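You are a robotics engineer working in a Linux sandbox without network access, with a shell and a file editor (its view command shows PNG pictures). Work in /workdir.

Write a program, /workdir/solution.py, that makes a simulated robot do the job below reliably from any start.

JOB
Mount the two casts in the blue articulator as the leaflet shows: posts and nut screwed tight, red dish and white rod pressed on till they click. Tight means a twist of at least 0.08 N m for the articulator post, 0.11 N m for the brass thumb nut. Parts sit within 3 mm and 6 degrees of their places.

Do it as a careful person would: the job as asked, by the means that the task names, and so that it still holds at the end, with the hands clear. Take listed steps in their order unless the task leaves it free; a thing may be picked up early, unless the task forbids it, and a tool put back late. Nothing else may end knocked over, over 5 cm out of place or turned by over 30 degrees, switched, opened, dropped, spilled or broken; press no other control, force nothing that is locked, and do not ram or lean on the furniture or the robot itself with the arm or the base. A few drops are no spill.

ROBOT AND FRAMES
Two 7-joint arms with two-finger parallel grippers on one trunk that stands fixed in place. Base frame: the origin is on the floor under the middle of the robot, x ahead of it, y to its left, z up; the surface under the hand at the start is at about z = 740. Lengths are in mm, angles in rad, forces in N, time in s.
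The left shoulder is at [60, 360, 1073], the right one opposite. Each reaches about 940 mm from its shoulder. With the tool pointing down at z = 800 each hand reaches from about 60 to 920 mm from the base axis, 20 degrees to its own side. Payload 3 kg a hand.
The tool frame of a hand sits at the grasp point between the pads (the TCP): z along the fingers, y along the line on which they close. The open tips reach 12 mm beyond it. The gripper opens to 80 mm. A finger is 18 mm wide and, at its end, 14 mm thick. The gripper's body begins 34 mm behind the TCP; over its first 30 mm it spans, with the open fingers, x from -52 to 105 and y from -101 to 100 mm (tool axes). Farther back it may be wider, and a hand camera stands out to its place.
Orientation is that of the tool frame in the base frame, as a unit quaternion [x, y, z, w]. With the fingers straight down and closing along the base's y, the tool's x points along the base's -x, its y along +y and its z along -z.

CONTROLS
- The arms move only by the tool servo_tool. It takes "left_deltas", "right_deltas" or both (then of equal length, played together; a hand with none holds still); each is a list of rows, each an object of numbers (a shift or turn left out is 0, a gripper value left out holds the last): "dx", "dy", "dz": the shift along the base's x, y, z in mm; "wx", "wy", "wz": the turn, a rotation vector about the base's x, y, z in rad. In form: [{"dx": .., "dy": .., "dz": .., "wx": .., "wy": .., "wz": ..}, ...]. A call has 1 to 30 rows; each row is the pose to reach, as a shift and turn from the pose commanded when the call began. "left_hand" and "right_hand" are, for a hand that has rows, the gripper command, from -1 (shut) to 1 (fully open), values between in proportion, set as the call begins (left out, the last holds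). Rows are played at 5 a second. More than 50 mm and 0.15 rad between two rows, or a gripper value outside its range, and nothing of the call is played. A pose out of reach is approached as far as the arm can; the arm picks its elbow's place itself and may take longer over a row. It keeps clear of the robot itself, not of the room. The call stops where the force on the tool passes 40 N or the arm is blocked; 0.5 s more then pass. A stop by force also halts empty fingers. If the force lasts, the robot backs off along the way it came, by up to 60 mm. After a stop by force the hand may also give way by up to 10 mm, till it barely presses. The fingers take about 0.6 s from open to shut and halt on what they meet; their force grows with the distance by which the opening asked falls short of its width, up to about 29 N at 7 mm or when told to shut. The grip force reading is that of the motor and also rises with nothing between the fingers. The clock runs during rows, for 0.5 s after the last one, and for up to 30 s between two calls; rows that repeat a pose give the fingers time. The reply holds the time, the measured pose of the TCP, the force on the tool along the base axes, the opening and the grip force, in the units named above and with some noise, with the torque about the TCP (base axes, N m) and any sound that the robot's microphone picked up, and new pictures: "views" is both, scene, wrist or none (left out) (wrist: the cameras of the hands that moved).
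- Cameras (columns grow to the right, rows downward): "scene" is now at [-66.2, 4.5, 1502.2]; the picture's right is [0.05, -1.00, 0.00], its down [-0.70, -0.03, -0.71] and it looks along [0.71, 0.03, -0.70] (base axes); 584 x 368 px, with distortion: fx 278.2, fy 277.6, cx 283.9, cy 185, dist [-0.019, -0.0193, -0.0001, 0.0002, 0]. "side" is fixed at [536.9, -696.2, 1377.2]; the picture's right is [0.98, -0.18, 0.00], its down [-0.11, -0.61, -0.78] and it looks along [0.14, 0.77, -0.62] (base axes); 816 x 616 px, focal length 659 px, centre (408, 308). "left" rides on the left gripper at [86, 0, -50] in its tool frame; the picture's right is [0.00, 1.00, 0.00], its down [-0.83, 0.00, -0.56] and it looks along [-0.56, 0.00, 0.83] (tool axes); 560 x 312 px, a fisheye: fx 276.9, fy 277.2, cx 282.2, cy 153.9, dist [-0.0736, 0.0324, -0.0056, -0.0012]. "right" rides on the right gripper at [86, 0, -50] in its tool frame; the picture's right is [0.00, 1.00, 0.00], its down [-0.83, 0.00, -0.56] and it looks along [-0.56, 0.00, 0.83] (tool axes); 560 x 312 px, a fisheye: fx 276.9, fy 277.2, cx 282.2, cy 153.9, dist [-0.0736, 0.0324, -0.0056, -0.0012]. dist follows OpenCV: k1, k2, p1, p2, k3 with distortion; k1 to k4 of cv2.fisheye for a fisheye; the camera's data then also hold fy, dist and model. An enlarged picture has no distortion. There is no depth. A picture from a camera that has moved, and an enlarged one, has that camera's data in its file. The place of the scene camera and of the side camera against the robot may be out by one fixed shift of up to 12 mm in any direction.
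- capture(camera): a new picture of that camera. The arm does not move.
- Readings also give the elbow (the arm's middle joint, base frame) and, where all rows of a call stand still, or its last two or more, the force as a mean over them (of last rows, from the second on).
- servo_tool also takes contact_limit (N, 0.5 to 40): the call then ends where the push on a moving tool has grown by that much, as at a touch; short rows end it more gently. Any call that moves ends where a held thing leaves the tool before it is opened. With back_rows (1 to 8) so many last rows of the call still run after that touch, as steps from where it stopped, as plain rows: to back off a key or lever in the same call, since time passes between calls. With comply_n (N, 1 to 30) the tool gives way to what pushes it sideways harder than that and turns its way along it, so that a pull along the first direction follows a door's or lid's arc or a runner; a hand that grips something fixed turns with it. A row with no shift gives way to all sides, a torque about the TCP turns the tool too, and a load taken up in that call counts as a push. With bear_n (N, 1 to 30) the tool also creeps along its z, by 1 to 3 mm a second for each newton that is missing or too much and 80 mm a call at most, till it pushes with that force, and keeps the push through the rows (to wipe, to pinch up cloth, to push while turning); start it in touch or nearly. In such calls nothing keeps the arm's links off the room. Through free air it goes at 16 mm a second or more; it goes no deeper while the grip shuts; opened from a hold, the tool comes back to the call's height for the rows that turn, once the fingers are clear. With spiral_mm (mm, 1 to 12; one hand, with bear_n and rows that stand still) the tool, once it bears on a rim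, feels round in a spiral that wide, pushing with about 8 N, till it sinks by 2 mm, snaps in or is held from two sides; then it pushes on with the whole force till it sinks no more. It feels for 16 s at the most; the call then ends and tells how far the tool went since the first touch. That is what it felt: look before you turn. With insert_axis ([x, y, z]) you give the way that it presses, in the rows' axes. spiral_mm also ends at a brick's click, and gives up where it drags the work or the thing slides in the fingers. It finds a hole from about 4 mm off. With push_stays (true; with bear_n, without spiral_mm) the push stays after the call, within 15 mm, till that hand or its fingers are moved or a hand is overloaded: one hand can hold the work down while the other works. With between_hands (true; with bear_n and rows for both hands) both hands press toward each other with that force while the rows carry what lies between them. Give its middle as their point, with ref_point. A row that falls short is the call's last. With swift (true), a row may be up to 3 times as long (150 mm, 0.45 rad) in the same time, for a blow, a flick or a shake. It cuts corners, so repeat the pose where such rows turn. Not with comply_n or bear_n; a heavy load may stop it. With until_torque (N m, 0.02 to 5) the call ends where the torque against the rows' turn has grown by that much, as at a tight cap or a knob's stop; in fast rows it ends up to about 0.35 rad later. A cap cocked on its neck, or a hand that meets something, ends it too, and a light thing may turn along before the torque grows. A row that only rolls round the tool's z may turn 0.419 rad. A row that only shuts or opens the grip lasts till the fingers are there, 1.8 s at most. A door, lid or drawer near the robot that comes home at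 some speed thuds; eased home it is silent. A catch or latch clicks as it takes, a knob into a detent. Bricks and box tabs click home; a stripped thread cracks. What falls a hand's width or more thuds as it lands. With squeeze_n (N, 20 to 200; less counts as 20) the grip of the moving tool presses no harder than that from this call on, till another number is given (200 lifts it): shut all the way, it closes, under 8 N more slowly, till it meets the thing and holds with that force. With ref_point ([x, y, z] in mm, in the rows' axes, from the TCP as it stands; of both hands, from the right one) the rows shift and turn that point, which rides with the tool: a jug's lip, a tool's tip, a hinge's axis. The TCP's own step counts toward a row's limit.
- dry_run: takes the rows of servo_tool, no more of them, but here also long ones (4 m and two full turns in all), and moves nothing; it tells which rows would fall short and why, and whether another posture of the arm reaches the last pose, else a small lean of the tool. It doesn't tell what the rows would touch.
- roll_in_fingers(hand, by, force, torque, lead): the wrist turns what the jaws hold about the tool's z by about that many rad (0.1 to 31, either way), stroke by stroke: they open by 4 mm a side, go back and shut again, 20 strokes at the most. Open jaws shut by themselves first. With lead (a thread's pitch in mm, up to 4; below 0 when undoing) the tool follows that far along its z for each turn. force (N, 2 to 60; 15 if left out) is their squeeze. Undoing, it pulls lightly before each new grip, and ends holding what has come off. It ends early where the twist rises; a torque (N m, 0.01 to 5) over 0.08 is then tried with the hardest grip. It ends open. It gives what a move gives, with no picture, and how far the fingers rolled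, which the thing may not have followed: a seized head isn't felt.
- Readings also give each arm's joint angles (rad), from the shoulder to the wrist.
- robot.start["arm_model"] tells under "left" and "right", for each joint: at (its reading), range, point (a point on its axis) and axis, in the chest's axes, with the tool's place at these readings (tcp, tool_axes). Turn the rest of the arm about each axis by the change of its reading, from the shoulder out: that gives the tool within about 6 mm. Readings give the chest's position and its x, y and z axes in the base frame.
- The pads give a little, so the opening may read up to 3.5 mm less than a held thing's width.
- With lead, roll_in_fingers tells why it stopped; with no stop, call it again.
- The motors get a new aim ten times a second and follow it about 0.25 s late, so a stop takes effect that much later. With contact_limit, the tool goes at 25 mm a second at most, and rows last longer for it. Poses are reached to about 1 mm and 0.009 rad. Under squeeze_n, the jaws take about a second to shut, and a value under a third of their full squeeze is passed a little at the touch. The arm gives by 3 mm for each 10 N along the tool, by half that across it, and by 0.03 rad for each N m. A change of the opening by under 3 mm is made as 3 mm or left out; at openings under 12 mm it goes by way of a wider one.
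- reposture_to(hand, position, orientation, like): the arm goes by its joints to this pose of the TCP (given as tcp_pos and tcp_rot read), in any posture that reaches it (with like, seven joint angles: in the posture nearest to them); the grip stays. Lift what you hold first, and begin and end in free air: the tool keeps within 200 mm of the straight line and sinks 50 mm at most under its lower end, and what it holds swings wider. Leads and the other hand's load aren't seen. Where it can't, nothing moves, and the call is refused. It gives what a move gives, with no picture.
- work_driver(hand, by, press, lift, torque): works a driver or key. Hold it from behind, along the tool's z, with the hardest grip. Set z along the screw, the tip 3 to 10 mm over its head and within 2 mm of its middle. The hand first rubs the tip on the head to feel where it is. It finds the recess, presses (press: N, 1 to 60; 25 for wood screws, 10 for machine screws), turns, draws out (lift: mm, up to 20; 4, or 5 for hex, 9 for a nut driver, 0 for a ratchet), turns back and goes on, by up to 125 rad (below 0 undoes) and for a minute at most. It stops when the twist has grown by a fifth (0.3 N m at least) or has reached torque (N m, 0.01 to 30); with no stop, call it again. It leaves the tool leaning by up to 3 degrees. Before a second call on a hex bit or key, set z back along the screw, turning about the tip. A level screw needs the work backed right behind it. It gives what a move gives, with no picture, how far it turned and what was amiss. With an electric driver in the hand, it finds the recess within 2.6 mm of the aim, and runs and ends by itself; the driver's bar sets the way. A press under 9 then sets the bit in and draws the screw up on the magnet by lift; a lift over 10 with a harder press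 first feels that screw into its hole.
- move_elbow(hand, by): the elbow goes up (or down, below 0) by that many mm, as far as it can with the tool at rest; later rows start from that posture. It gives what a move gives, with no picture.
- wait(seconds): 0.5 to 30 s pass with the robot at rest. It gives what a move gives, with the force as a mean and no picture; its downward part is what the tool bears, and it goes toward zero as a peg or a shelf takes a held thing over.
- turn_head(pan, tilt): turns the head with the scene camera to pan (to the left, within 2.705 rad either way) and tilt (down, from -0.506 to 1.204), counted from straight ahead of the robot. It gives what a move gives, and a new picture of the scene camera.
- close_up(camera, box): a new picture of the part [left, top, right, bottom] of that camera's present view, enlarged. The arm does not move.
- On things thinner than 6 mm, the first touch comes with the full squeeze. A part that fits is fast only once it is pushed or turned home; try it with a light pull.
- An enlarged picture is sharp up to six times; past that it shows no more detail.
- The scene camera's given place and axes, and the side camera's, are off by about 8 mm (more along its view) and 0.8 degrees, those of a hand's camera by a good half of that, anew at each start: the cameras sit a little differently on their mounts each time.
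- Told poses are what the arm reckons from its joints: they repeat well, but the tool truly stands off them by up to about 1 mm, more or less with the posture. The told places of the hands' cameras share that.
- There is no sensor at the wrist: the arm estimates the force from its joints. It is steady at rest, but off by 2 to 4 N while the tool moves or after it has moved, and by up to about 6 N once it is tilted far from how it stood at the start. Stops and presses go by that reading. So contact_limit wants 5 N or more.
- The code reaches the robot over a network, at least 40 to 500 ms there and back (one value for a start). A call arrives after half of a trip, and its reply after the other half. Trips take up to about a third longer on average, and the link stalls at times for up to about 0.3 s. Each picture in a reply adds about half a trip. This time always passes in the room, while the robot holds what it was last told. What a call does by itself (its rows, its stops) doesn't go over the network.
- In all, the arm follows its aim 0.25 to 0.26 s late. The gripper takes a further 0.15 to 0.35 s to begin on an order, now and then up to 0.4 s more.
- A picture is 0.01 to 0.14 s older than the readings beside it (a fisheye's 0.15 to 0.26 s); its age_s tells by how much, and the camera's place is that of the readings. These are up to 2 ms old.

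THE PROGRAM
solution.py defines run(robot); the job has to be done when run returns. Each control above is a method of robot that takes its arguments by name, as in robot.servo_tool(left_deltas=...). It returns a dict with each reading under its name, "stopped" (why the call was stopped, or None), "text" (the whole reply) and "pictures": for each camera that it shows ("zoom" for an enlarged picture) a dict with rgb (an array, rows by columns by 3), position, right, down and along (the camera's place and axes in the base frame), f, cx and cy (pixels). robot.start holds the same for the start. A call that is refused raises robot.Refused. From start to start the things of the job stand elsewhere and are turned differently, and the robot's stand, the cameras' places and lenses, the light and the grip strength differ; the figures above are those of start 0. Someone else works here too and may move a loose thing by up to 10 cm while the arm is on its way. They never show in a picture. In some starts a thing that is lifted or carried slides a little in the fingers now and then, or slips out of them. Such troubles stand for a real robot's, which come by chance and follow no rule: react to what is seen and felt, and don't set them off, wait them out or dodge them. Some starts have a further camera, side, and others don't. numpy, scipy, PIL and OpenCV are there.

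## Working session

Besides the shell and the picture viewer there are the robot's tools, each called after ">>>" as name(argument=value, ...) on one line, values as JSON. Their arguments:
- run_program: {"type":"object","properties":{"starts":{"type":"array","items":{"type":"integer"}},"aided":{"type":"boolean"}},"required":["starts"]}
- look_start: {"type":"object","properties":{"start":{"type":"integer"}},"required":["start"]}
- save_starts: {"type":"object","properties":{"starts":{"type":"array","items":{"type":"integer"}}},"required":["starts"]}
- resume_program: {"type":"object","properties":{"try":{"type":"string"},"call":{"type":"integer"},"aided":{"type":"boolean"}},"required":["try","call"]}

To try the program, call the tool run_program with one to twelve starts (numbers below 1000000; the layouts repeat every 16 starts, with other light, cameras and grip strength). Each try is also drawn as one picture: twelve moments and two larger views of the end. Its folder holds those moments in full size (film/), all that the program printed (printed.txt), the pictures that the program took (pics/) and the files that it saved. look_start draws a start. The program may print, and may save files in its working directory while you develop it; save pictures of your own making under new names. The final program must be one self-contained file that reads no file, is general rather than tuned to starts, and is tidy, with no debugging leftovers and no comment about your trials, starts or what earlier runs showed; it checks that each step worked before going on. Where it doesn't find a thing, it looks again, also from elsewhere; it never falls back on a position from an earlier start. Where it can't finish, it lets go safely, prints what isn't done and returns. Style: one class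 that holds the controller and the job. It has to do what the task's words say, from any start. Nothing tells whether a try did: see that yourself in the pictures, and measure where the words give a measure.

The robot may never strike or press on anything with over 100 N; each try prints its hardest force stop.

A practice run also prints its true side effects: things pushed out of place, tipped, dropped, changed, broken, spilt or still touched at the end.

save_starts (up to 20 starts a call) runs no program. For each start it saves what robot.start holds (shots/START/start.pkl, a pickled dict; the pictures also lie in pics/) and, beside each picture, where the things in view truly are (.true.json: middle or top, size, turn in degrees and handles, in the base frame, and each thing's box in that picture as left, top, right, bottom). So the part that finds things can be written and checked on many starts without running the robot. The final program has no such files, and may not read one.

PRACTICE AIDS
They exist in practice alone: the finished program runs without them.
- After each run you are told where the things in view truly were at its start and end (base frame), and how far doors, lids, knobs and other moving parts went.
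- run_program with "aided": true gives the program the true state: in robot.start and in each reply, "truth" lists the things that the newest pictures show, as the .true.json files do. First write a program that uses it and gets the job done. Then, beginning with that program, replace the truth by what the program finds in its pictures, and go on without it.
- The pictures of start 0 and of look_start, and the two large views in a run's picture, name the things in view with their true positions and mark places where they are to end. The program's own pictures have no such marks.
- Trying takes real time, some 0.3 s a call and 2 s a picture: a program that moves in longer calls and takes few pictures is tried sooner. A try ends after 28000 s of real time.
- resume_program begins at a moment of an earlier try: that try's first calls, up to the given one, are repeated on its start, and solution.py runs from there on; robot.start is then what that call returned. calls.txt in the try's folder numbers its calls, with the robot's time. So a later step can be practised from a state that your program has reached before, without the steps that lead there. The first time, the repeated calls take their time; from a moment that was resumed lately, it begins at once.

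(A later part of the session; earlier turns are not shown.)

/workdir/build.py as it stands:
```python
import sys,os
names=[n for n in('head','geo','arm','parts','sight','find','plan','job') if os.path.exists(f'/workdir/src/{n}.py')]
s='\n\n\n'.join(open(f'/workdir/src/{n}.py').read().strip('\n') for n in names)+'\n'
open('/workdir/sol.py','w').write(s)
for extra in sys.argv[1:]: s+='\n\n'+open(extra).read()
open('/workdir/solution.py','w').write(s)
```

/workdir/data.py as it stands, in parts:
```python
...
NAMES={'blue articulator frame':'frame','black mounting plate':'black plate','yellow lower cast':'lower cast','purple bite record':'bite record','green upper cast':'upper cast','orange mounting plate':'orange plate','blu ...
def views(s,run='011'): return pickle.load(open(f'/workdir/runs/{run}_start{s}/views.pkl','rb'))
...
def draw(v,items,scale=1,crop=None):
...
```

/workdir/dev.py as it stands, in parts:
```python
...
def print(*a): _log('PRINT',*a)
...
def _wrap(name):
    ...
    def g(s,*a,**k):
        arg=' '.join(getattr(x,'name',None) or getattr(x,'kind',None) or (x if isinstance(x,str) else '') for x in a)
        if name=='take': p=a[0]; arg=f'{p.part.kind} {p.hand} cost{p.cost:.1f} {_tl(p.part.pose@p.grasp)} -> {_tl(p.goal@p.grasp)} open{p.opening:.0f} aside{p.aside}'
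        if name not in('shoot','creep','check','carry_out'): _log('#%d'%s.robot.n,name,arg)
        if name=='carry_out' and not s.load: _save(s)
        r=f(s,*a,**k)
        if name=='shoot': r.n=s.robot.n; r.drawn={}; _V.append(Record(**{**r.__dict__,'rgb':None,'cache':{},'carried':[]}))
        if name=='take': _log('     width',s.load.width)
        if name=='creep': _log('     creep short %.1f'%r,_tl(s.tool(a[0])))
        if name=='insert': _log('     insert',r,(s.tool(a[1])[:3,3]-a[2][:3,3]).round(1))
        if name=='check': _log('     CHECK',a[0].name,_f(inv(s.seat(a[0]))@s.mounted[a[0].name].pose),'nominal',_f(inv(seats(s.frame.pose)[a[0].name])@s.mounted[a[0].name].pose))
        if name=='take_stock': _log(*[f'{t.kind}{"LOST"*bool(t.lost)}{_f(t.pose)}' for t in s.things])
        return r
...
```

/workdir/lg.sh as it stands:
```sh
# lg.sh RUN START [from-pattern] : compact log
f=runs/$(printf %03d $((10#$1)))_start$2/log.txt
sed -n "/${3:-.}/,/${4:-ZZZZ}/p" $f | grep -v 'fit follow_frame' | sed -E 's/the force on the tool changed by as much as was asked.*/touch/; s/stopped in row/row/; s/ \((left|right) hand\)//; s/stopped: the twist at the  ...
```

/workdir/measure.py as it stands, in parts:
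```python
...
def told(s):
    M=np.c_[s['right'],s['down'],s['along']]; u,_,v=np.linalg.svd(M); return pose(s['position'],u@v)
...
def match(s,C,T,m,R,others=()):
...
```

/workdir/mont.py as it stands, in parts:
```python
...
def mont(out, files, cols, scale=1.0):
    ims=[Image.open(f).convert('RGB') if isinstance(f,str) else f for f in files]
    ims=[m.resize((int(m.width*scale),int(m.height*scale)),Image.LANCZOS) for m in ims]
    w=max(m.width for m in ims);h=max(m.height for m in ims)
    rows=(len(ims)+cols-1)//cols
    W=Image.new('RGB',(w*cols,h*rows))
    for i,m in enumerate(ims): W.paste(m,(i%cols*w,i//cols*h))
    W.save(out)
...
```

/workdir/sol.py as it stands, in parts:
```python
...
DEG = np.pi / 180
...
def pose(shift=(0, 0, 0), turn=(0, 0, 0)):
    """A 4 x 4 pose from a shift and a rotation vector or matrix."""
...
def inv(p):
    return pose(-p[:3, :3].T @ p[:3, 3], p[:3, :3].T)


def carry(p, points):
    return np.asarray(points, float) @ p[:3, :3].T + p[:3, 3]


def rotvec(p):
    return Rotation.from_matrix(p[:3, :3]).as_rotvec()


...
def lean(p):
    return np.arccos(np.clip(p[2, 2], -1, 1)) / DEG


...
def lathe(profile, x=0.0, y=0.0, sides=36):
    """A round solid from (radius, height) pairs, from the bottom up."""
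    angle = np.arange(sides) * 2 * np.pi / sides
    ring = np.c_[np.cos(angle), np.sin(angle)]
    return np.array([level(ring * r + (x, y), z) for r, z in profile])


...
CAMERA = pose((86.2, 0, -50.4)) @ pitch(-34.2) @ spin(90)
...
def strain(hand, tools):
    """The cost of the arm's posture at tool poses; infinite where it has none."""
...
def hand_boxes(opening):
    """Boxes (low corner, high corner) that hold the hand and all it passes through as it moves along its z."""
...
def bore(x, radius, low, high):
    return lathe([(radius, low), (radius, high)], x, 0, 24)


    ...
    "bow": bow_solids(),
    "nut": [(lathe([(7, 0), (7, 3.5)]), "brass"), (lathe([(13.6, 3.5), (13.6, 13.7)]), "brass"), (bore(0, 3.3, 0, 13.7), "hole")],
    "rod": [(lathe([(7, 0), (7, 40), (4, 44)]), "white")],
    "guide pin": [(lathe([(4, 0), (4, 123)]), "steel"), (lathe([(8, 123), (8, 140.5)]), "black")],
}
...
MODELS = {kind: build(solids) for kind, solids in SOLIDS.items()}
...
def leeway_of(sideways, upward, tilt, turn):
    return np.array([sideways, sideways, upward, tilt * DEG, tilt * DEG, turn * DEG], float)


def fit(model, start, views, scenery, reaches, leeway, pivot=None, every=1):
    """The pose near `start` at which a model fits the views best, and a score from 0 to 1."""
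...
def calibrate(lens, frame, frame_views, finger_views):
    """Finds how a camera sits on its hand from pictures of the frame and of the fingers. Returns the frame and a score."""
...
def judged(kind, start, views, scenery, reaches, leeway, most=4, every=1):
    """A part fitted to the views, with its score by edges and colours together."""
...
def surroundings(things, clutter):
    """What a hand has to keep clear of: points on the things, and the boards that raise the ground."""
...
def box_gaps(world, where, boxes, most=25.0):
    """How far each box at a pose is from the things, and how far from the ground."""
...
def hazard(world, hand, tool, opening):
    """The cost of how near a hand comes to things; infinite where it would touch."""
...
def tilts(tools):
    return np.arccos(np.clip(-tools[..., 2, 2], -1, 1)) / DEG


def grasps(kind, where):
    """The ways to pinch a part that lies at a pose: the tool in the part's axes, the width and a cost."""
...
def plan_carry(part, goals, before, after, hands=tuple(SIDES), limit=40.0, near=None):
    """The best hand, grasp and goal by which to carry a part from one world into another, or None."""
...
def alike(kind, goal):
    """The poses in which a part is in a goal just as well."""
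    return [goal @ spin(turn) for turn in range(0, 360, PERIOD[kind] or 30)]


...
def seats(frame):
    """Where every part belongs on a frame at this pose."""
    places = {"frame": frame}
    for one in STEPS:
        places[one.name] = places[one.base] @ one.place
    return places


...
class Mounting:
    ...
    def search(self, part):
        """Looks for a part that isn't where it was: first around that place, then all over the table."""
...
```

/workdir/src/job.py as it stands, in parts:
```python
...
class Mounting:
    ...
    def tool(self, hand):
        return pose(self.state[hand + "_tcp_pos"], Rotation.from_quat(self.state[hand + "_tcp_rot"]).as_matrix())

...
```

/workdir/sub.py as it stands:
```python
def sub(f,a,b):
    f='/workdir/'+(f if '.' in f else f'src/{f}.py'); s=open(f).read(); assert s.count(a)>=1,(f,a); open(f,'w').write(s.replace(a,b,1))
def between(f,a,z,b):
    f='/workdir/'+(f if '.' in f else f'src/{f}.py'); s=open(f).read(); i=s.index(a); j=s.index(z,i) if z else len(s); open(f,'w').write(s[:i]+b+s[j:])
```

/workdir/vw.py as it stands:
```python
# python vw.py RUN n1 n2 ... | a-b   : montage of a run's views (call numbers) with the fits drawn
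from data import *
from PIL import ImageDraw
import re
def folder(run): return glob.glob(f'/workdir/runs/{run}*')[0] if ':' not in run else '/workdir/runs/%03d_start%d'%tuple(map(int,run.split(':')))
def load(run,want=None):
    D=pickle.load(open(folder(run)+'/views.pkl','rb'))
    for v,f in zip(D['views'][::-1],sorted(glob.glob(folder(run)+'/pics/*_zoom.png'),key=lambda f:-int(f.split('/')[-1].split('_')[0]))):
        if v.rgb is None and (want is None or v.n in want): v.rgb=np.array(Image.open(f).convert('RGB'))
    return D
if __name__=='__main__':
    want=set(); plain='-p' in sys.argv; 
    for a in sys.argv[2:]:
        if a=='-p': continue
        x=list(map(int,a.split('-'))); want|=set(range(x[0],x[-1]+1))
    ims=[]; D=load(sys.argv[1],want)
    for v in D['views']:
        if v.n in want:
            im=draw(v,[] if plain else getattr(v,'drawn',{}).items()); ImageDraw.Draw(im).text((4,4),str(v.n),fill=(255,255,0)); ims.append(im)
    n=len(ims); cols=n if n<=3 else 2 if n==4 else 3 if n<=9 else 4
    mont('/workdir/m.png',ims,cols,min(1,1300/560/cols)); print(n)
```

```bash
cd /workdir
python - <<'E'
from vw import *
ims=[]
for run,ns in (('15:9',(343,272,337)),('15:7',(342,281)),('15:3',(318,))):
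    D=load(run,ns)
    for v in D['views']:
        if v.n in ns: ims.append(draw(v,[(k,T) for k,T in v.drawn.items() if k in('guide pin','nut','rod')]))
mont('m.png',ims,3,0.78)
E
```

```text
(no output)
```

View /workdir/m.png

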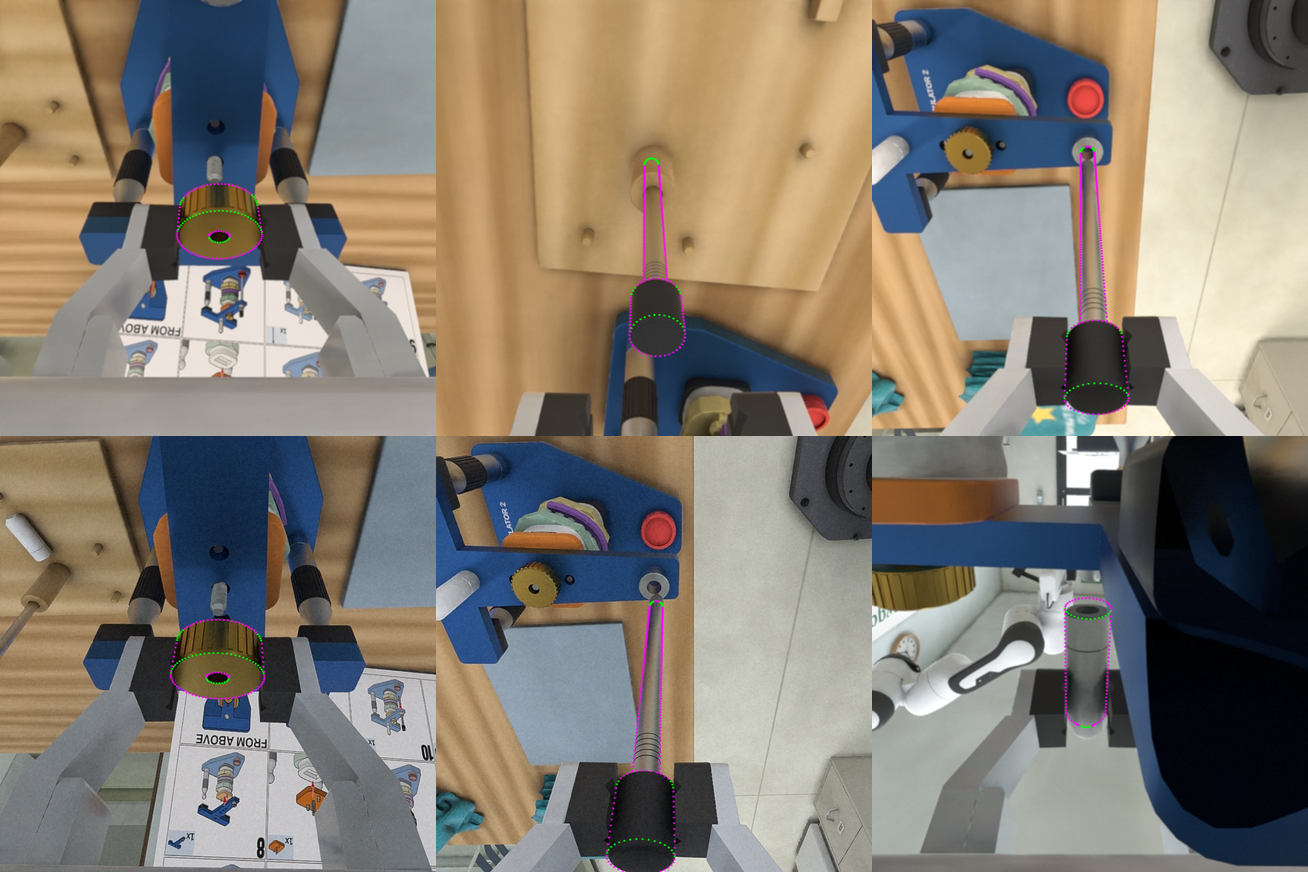

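```bash
cd /workdir && python - <<'E'
from vw import *
D=load('15:9',range(380,445)); ims=[]
for v in D['views']:
    if v.n in (397,399,425,427): print(v.n,v.f,v.eye.round()); T=v.drawn['guide pin']; ims+= [draw(v,[],1),draw(v,[('guide pin',T)],4,(carry(T,(0,0,5)),50)),draw(v,[('guide pin',T)],4,(carry(T,(0,0,130)),50))]
mont('m.png',[i.resize((400,400)) for i in ims[:9]],3)
E
```

```text
397 423.8 [607. 298. 903.]
399 463.7 [706. 408. 858.]
425 426.7 [775. 353. 902.]
427 469.1 [617. 365. 860.]
```

View /workdir/m.png

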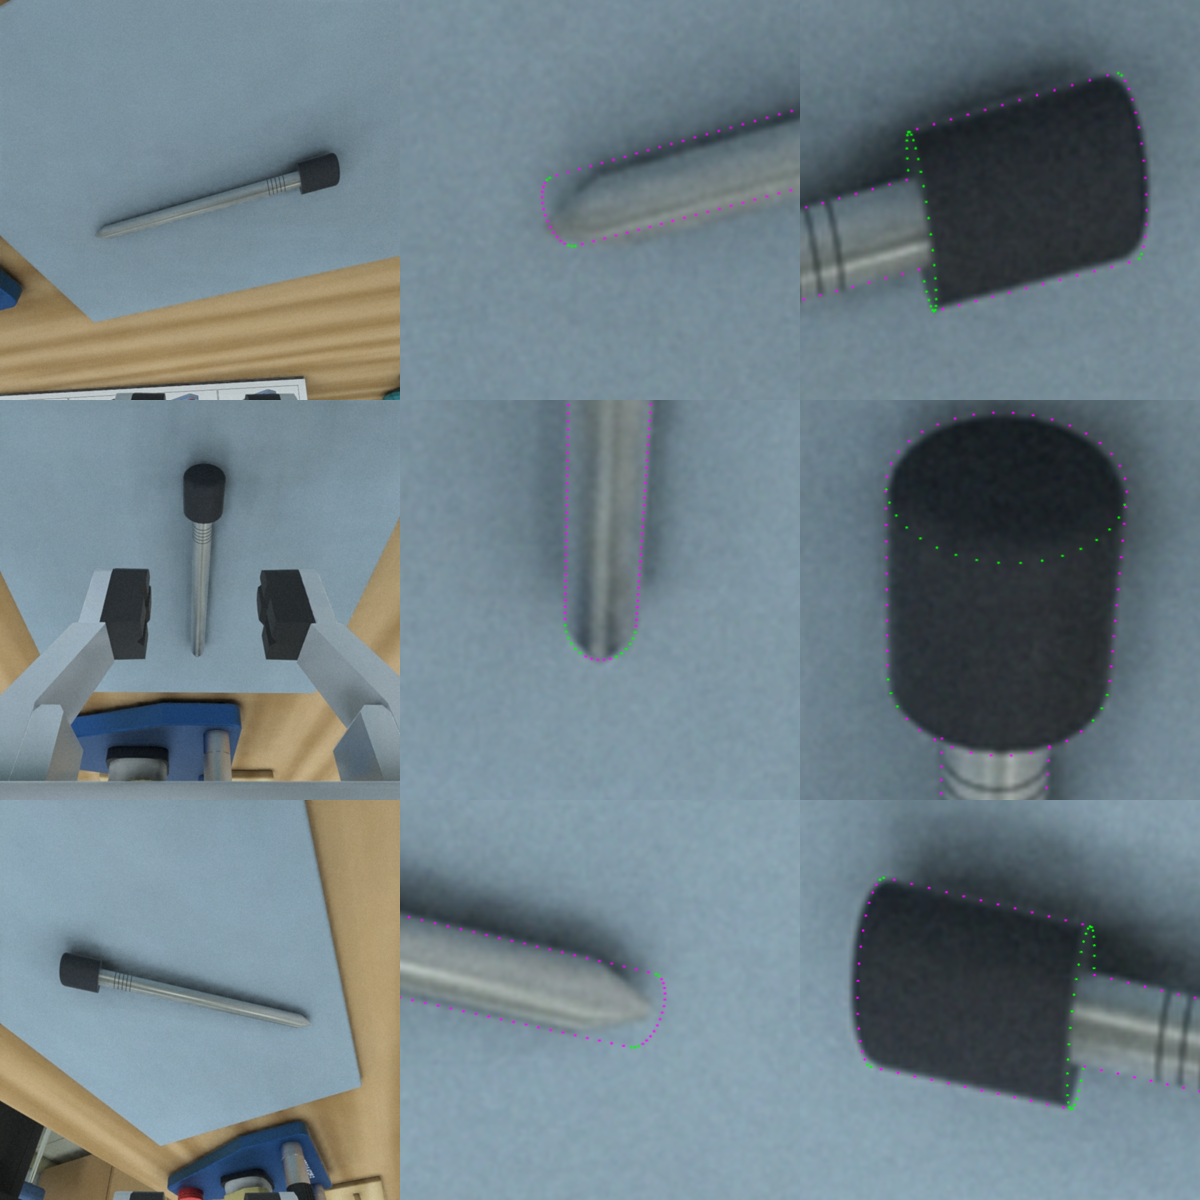

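```bash
cd /workdir && python - <<'E'
from vw import *
import json
for t in json.load(open(glob.glob('shots/2/pics/*scene.true.json')[0])):
    if isinstance(t,dict) and t['name'] in NAMES: m=MODELS[NAMES[t['name']]]; print(t['name'][-12:],t.get('size'),(m.high-m.low).round(1))
D=load('14:11',[]); T=D['things']; p=[t for t in T if t.kind=='black plate'][0]; print(p.pose.round(2),lean(p.pose),carry(p.pose,MODELS[p.kind].middle))
W=surroundings(T,np.zeros((0,3)))
for g in grasps(p.kind,p.pose):
    t=p.pose@g.tool
    if tilts(t)<30 and g.cost<4.5:
        a,b=box_gaps(W,t,hand_boxes(61),12); 
        if a[:6].min()>0.3: print(round(tilts(t)),round(g.cost,1),a.min().round(1),a.argmin(),b.min().round(1),b.argmin(),strain('left',t).round(1))
D=load('15:9',[]); T=D['things']; p=[t for t in T if t.kind=='guide pin'][0]; F=T[0].pose; S=seats(F)
for t in T:
    if t.step: t.pose=S[t.step]
W=surroundings(T,np.zeros((0,3))); W2=surroundings([t for t in T if t is not p],np.zeros((0,3)))
print(p.pose.round(2)); pl=plan_carry(p,alike(p.kind,S['guide pin']),W,W2,limit=400); print(pl and (pl.cost,pl.hand,tilts(p.pose@pl.grasp),tilts(pl.goal@pl.grasp)))
E
```

```text
[[-8.2000e-01  4.6000e-01 -3.4000e-01  6.5881e+02]
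 [-5.7000e-01 -6.5000e-01  5.0000e-01  1.9231e+02]
 [ 0.0000e+00  6.0000e-01  8.0000e-01  7.5662e+02]
 [ 0.0000e+00  0.0000e+00  0.0000e+00  1.0000e+00]] 37.14626166449323 [656.58684339 195.54356456 761.80355102]
27 1.1 0.3 3 12.6 0 0.0
27 1.4 2.1 3 14.6 0 0.0
15 1.4 1.7 3 15.5 0 0.0
2 1.4 0.6 3 9.1 0 0.0
20 1.1 0.0 7 11.2 0 0.0
20 1.4 0.0 12 13.2 0 0.0
27 1.1 0.3 0 12.6 3 1.1
27 1.4 2.1 0 14.6 3 1.1
15 1.4 1.7 0 15.5 3 inf
2 1.4 0.6 0 9.1 3 inf
20 1.1 0.0 7 11.2 3 inf
20 1.4 0.0 12 13.2 3 inf
[[ 0.0000e+00  7.1000e-01 -7.0000e-01  7.7132e+02]
 [ 0.0000e+00  7.0000e-01  7.1000e-01  2.1256e+02]
 [ 1.0000e+00 -0.0000e+00  0.0000e+00  7.5673e+02]
 [ 0.0000e+00  0.0000e+00  0.0000e+00  1.0000e+00]]
(np.float64(6.427367315910461), 'left', np.float64(43.97578225099563), np.float64(0.0))
```

```bash
cd /workdir && python - <<'E'
from vw import *
for f in sorted(glob.glob('runs/015_start7/state_*.pkl'),key=lambda f:int(f.split('_')[-1][:-4])):
    d=pickle.load(open(f,'rb')); print(f.split('_')[-1],'%.1e'%(np.linalg.det(d['mounted']['frame'].pose)-1),end='; ')
print()
import json
print(str(json.load(open(glob.glob('shots/2/pics/*side.true.json')[0] if glob.glob('shots/2/pics/*side.true.json') else glob.glob('shots/2/pics/*scene.true.json')[0])))[:300])
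V=views(2)
for t in V['truth']:
    if t['name'] in NAMES: m=MODELS[NAMES[t['name']]]; print(t['name'][-12:],t.get('size'),(m.high-m.low).round(1))
ims=[]
for s in (9,2,3,7):
    d=pickle.load(open(sorted(glob.glob(f'runs/015_start{s}/state_*.pkl'),key=lambda f:int(f.split('_')[-1][:-4]))[0],'rb'))
    from top import top
    ims.append(top(d['things'],d['clutter'],d['area'].mean(0),600,0.54).crop((0,150,648,500)))
mont('m.png',ims,2)
E
```

```text
61.pkl 1.6e-15; 95.pkl 5.1e-14; 129.pkl 1.6e-12; 152.pkl 2.6e-11; 174.pkl 2.1e-10; 192.pkl 1.7e-09; 210.pkl 1.3e-08; 228.pkl 1.1e-07; 246.pkl 8.6e-07; 270.pkl 1.4e-05; 306.pkl 4.4e-04; 332.pkl 7.1e-03; 353.pkl 5.8e-02; 378.pkl 5.8e-02; 403.pkl 5.8e-02; 409.pkl 5.8e-02; 
{'time_s': 0.0, 'things': [{'name': 'blue articulator frame', 'centre': [750.0, -20.0, 755.0], 'size': [144.0, 180.0, 30.0], 'yaw': -90.0, 'tilt': 0, 'foot_top_z': [740.0, 770.0], 'box': [351, 279, 481, 355]}, {'name': 'black mounting plate', 'centre': [652.0, 123.0, 754.0], 'size': [52.0, 52.0, 13.
ulator frame [144.0, 180.0, 30.0] [179.2 144.   26. ]
unting plate [52.0, 52.0, 13.0] [52. 52. 13.]
w lower cast [67.0, 57.0, 43.0] [57.1 67.2 42.7]
 bite record [71.0, 45.0, 10.0] [44.4 71.2 10. ]
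n upper cast [67.0, 57.0, 43.0] [57.1 67.2 42.7]
unting plate [52.0, 52.0, 34.0] [52. 52. 34.]
iculator bow [140.0, 169.0, 34.0] [169. 140.  34.]
guide pin [16.0, 16.0, 141.0] [ 16.   16.  140.5]
culator post [20.0, 20.0, 105.0] [ 21.6  21.6 104.9]
culator post [20.0, 20.0, 105.0] [ 21.6  21.6 104.9]
d guide dish [32.0, 32.0, 13.0] [32. 32. 13.]
ss thumb nut [27.0, 27.0, 14.0] [27.2 27.2 13.7]
ite rest rod [14.0, 14.0, 44.0] [14. 14. 44.]
```

View /workdir/m.png

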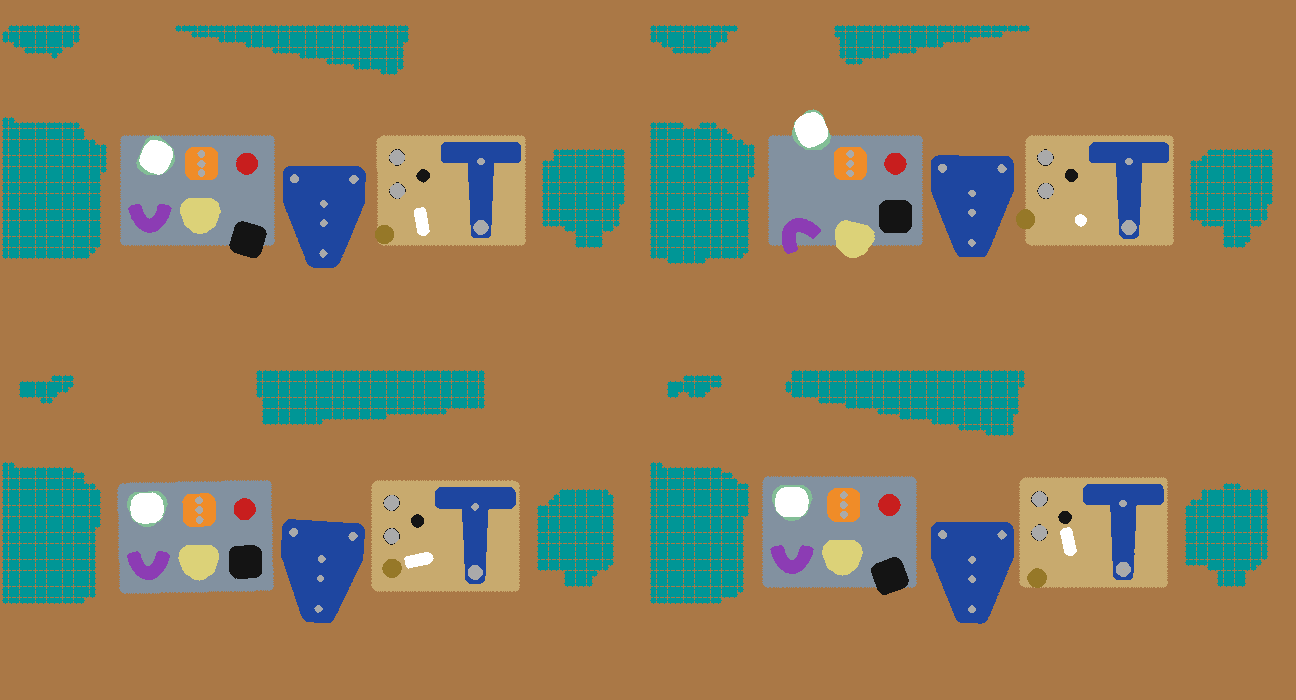

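```bash
cd /workdir && python - <<'E'
from sub import *
sub('geo',"    return pose(-p[:3, :3].T @ p[:3, 3], p[:3, :3].T)","    return np.linalg.inv(p)")
sub('parts','''[(lathe([(4, 0), (4, 123)]), "steel"), (lathe([(8, 123), (8, 140.5)]), "black")]''','''[(lathe([(0.8, 0), (4, 7), (4, 123)]), "steel"), (lathe([(8, 123), (8, 140), (7, 141)]), "black")]''')
sub('parts','(lathe([(13.6, 3.5), (13.6, 13.7)]), "brass"), (bore(0, 3.3, 0, 13.7), "hole")','(lathe([(13.6, 3.5), (13.6, 13.2), (12.9, 14)]), "brass"), (bore(0, 3.3, 0, 14), "hole")')
E
python build.py; python - <<'E'
from vw import *
D=load('14:11',[]); T=D['things']; p=[t for t in T if t.kind=='black plate'][0]; S=seats(T[0].pose)
W=surroundings(T,np.zeros((0,3))); W2=surroundings([t for t in T if t is not p],np.zeros((0,3)))
pl=plan_carry(p,alike(p.kind,S['black plate']),W,W2,limit=400); print(pl and (pl.cost,pl.hand,tilts(p.pose@pl.grasp),tilts(pl.goal@pl.grasp)))
for g in grasps(p.kind,p.pose):
    t=p.pose@g.tool; h=hazard(W,'left',t,61)
    if np.isfinite(h+strain('left',t)): 
        u=S['black plate']@g.tool; a,b=box_gaps(W2,u,hand_boxes(61),12); print(round(tilts(t)),round(h,1),round(tilts(u)),g.tool[:3,3].round(1),a.min().round(1),a.argmin(),b.min().round(1))
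# in-hand fits with the new models
for run,n,k in (('15:9',343,'guide pin'),('15:7',342,'guide pin'),('15:3',354,'guide pin'),('15:9',272,'nut'),('15:7',281,'nut'),('15:3',261,'nut')):
    D=load(run,range(n-1,n+2)); v=[v for v in D['views'] if abs(v.n-n)<2][0]; tool=v.told@inv(CAMERA); P=v.drawn[k]
    start=pose(carry(tool,(0,0,0))*(1,1,0)+(0,0,P[2,3]))
    w,s=fit(MODELS[k],start,[v],(),(6,4,2.5,1.5,1),np.array([1.5,.7,2,1.5*DEG,5*DEG,1.5*DEG]),tool@pose((0,0,2.5)))
    d=inv(tool)@w@inv(start)@tool; print(run,k,round(s,2),d[:3,3].round(1),(rotvec(d)/DEG).round(1))
E
```

```text
None
27 1.6 10 [ 0.   5.4 12.2] 0.0 0 16.8
15 2.1 22 [ 0.   5.4 12.2] 0.0 0 15.6
37 1.7 0 [ 0.   5.4 12.2] 0.7 0 18.1
47 2.3 10 [ 0.   5.4 12.2] 0.0 0 16.8
27 1.6 10 [ 0.   5.4 12.2] 0.0 0 16.8
15:9 guide pin 0.52 [-1.4 -0.   0.2] [-0.  0.  0.]
15:7 guide pin 0.56 [-1.5 -0.2 -0. ] [-0.1 -0.3 -0.1]
15:3 guide pin 0.5 [-0.8 -0.2 -0.2] [-0.2  0.2 -0. ]
15:9 nut 0.4 [-0.2  0.   0.3] [-0.3  0.2 -0. ]
15:7 nut 0.33 [-0.9  0.   0.4] [ 0.1  0.6 -0. ]
15:3 nut 0.56 [-0.1 -0.   0.3] [ 0.1  0.3 -0. ]
```

```bash
cd /workdir && cat > t21.py <<'E'
# finger-model offset vs in-hand residuals
from vw import *
import sol,re,copy
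fl0=sol.finger_lines
res={}
for s in (9,2,3,7):
    D=load(f'15:{s}',range(0,262)); V=D['views']; byn={v.n:v for v in V}; L=open(folder(f'15:{s}')+'/log.txt').read().split('\n')
    ev=[]
    for i,l in enumerate(L):
        m=re.match(r'\s*\d+ #(\d+) take (.*) (left|right) cost.*aside(-?\d+)',l)
        if m and m[2] not in('frame','bow') and int(m[1])<245:
            c=[x for x in L[i:i+4] if 'creep short' in x][0]; xyz=np.array(list(map(float,re.search(r'\((\S+) (\S+) (\S+)\|',c).groups())))
            k=[v.n for v in V].index(int(m[1])); ev.append((m[2],m[3],V[k-1:k+1],V[k+1],xyz))
    for off in ((0,0,0),(1,0,0),(0,0,1)):
        sol.finger_lines=lambda o:(fl0(o)[0]+off,fl0(o)[1])
        F=V[2].drawn.get('frame'); st=pickle.load(open(sorted(glob.glob(folder(f'15:{s}')+'/state_*'))[0],'rb'))
        F=[v for v in V if 'frame' in v.drawn][0].drawn['frame']
        for j in (0,1):
            w=V[10*j:10*j+10]; w[0].lens.mount=np.eye(4); f,sc=calibrate(w[0].lens,F,w[6:10]+w[4:6],w[:2]); res.setdefault((off,'F'),[]).append((f[2,3]-740,sc))
        for k,h,vs,hv,xyz in ev:
            W=judged(k,vs[1].drawn[k],vs,[],(3,2,1.5),leeway_of(5,4,8,10)).pose
            tool=hv.told@inv(CAMERA); H=inv(tool)@fit(MODELS[k],hv.drawn[k],[hv],(),(2.5,1.5,1),np.array([1.5,.7,2,1.5*DEG,5*DEG,1.5*DEG]),tool)[0]
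            g=vs[1].told@inv(CAMERA); g[:3,3]=xyz; mid=MODELS[k].middle if k!='post' else np.array([0,0,70.])
            W0=W.copy(); W0[2,3]=748
            res.setdefault((off,'H'),[]).append(np.r_[carry(H,mid)-carry(inv(g)@W0,mid),W[2,3]-748])
for k,v in res.items(): print(k,np.mean(v,0).round(2),np.std(v,0).round(2))
E
python t21.py
```

```text
((0, 0, 0), 'F') [0.26 0.64] [0.46 0.03]
((0, 0, 0), 'H') [-0.71  0.05 -0.74  1.16] [0.56 0.5  0.58 0.63]
((1, 0, 0), 'F') [0.24 0.63] [0.45 0.03]
((1, 0, 0), 'H') [ 0.    0.04 -0.63  0.4 ] [0.56 0.5  0.58 0.62]
((0, 0, 1), 'F') [-0.45  0.64] [0.45 0.04]
((0, 0, 1), 'H') [-0.61  0.04  0.14  0.31] [0.55 0.5  0.6  0.64]
```

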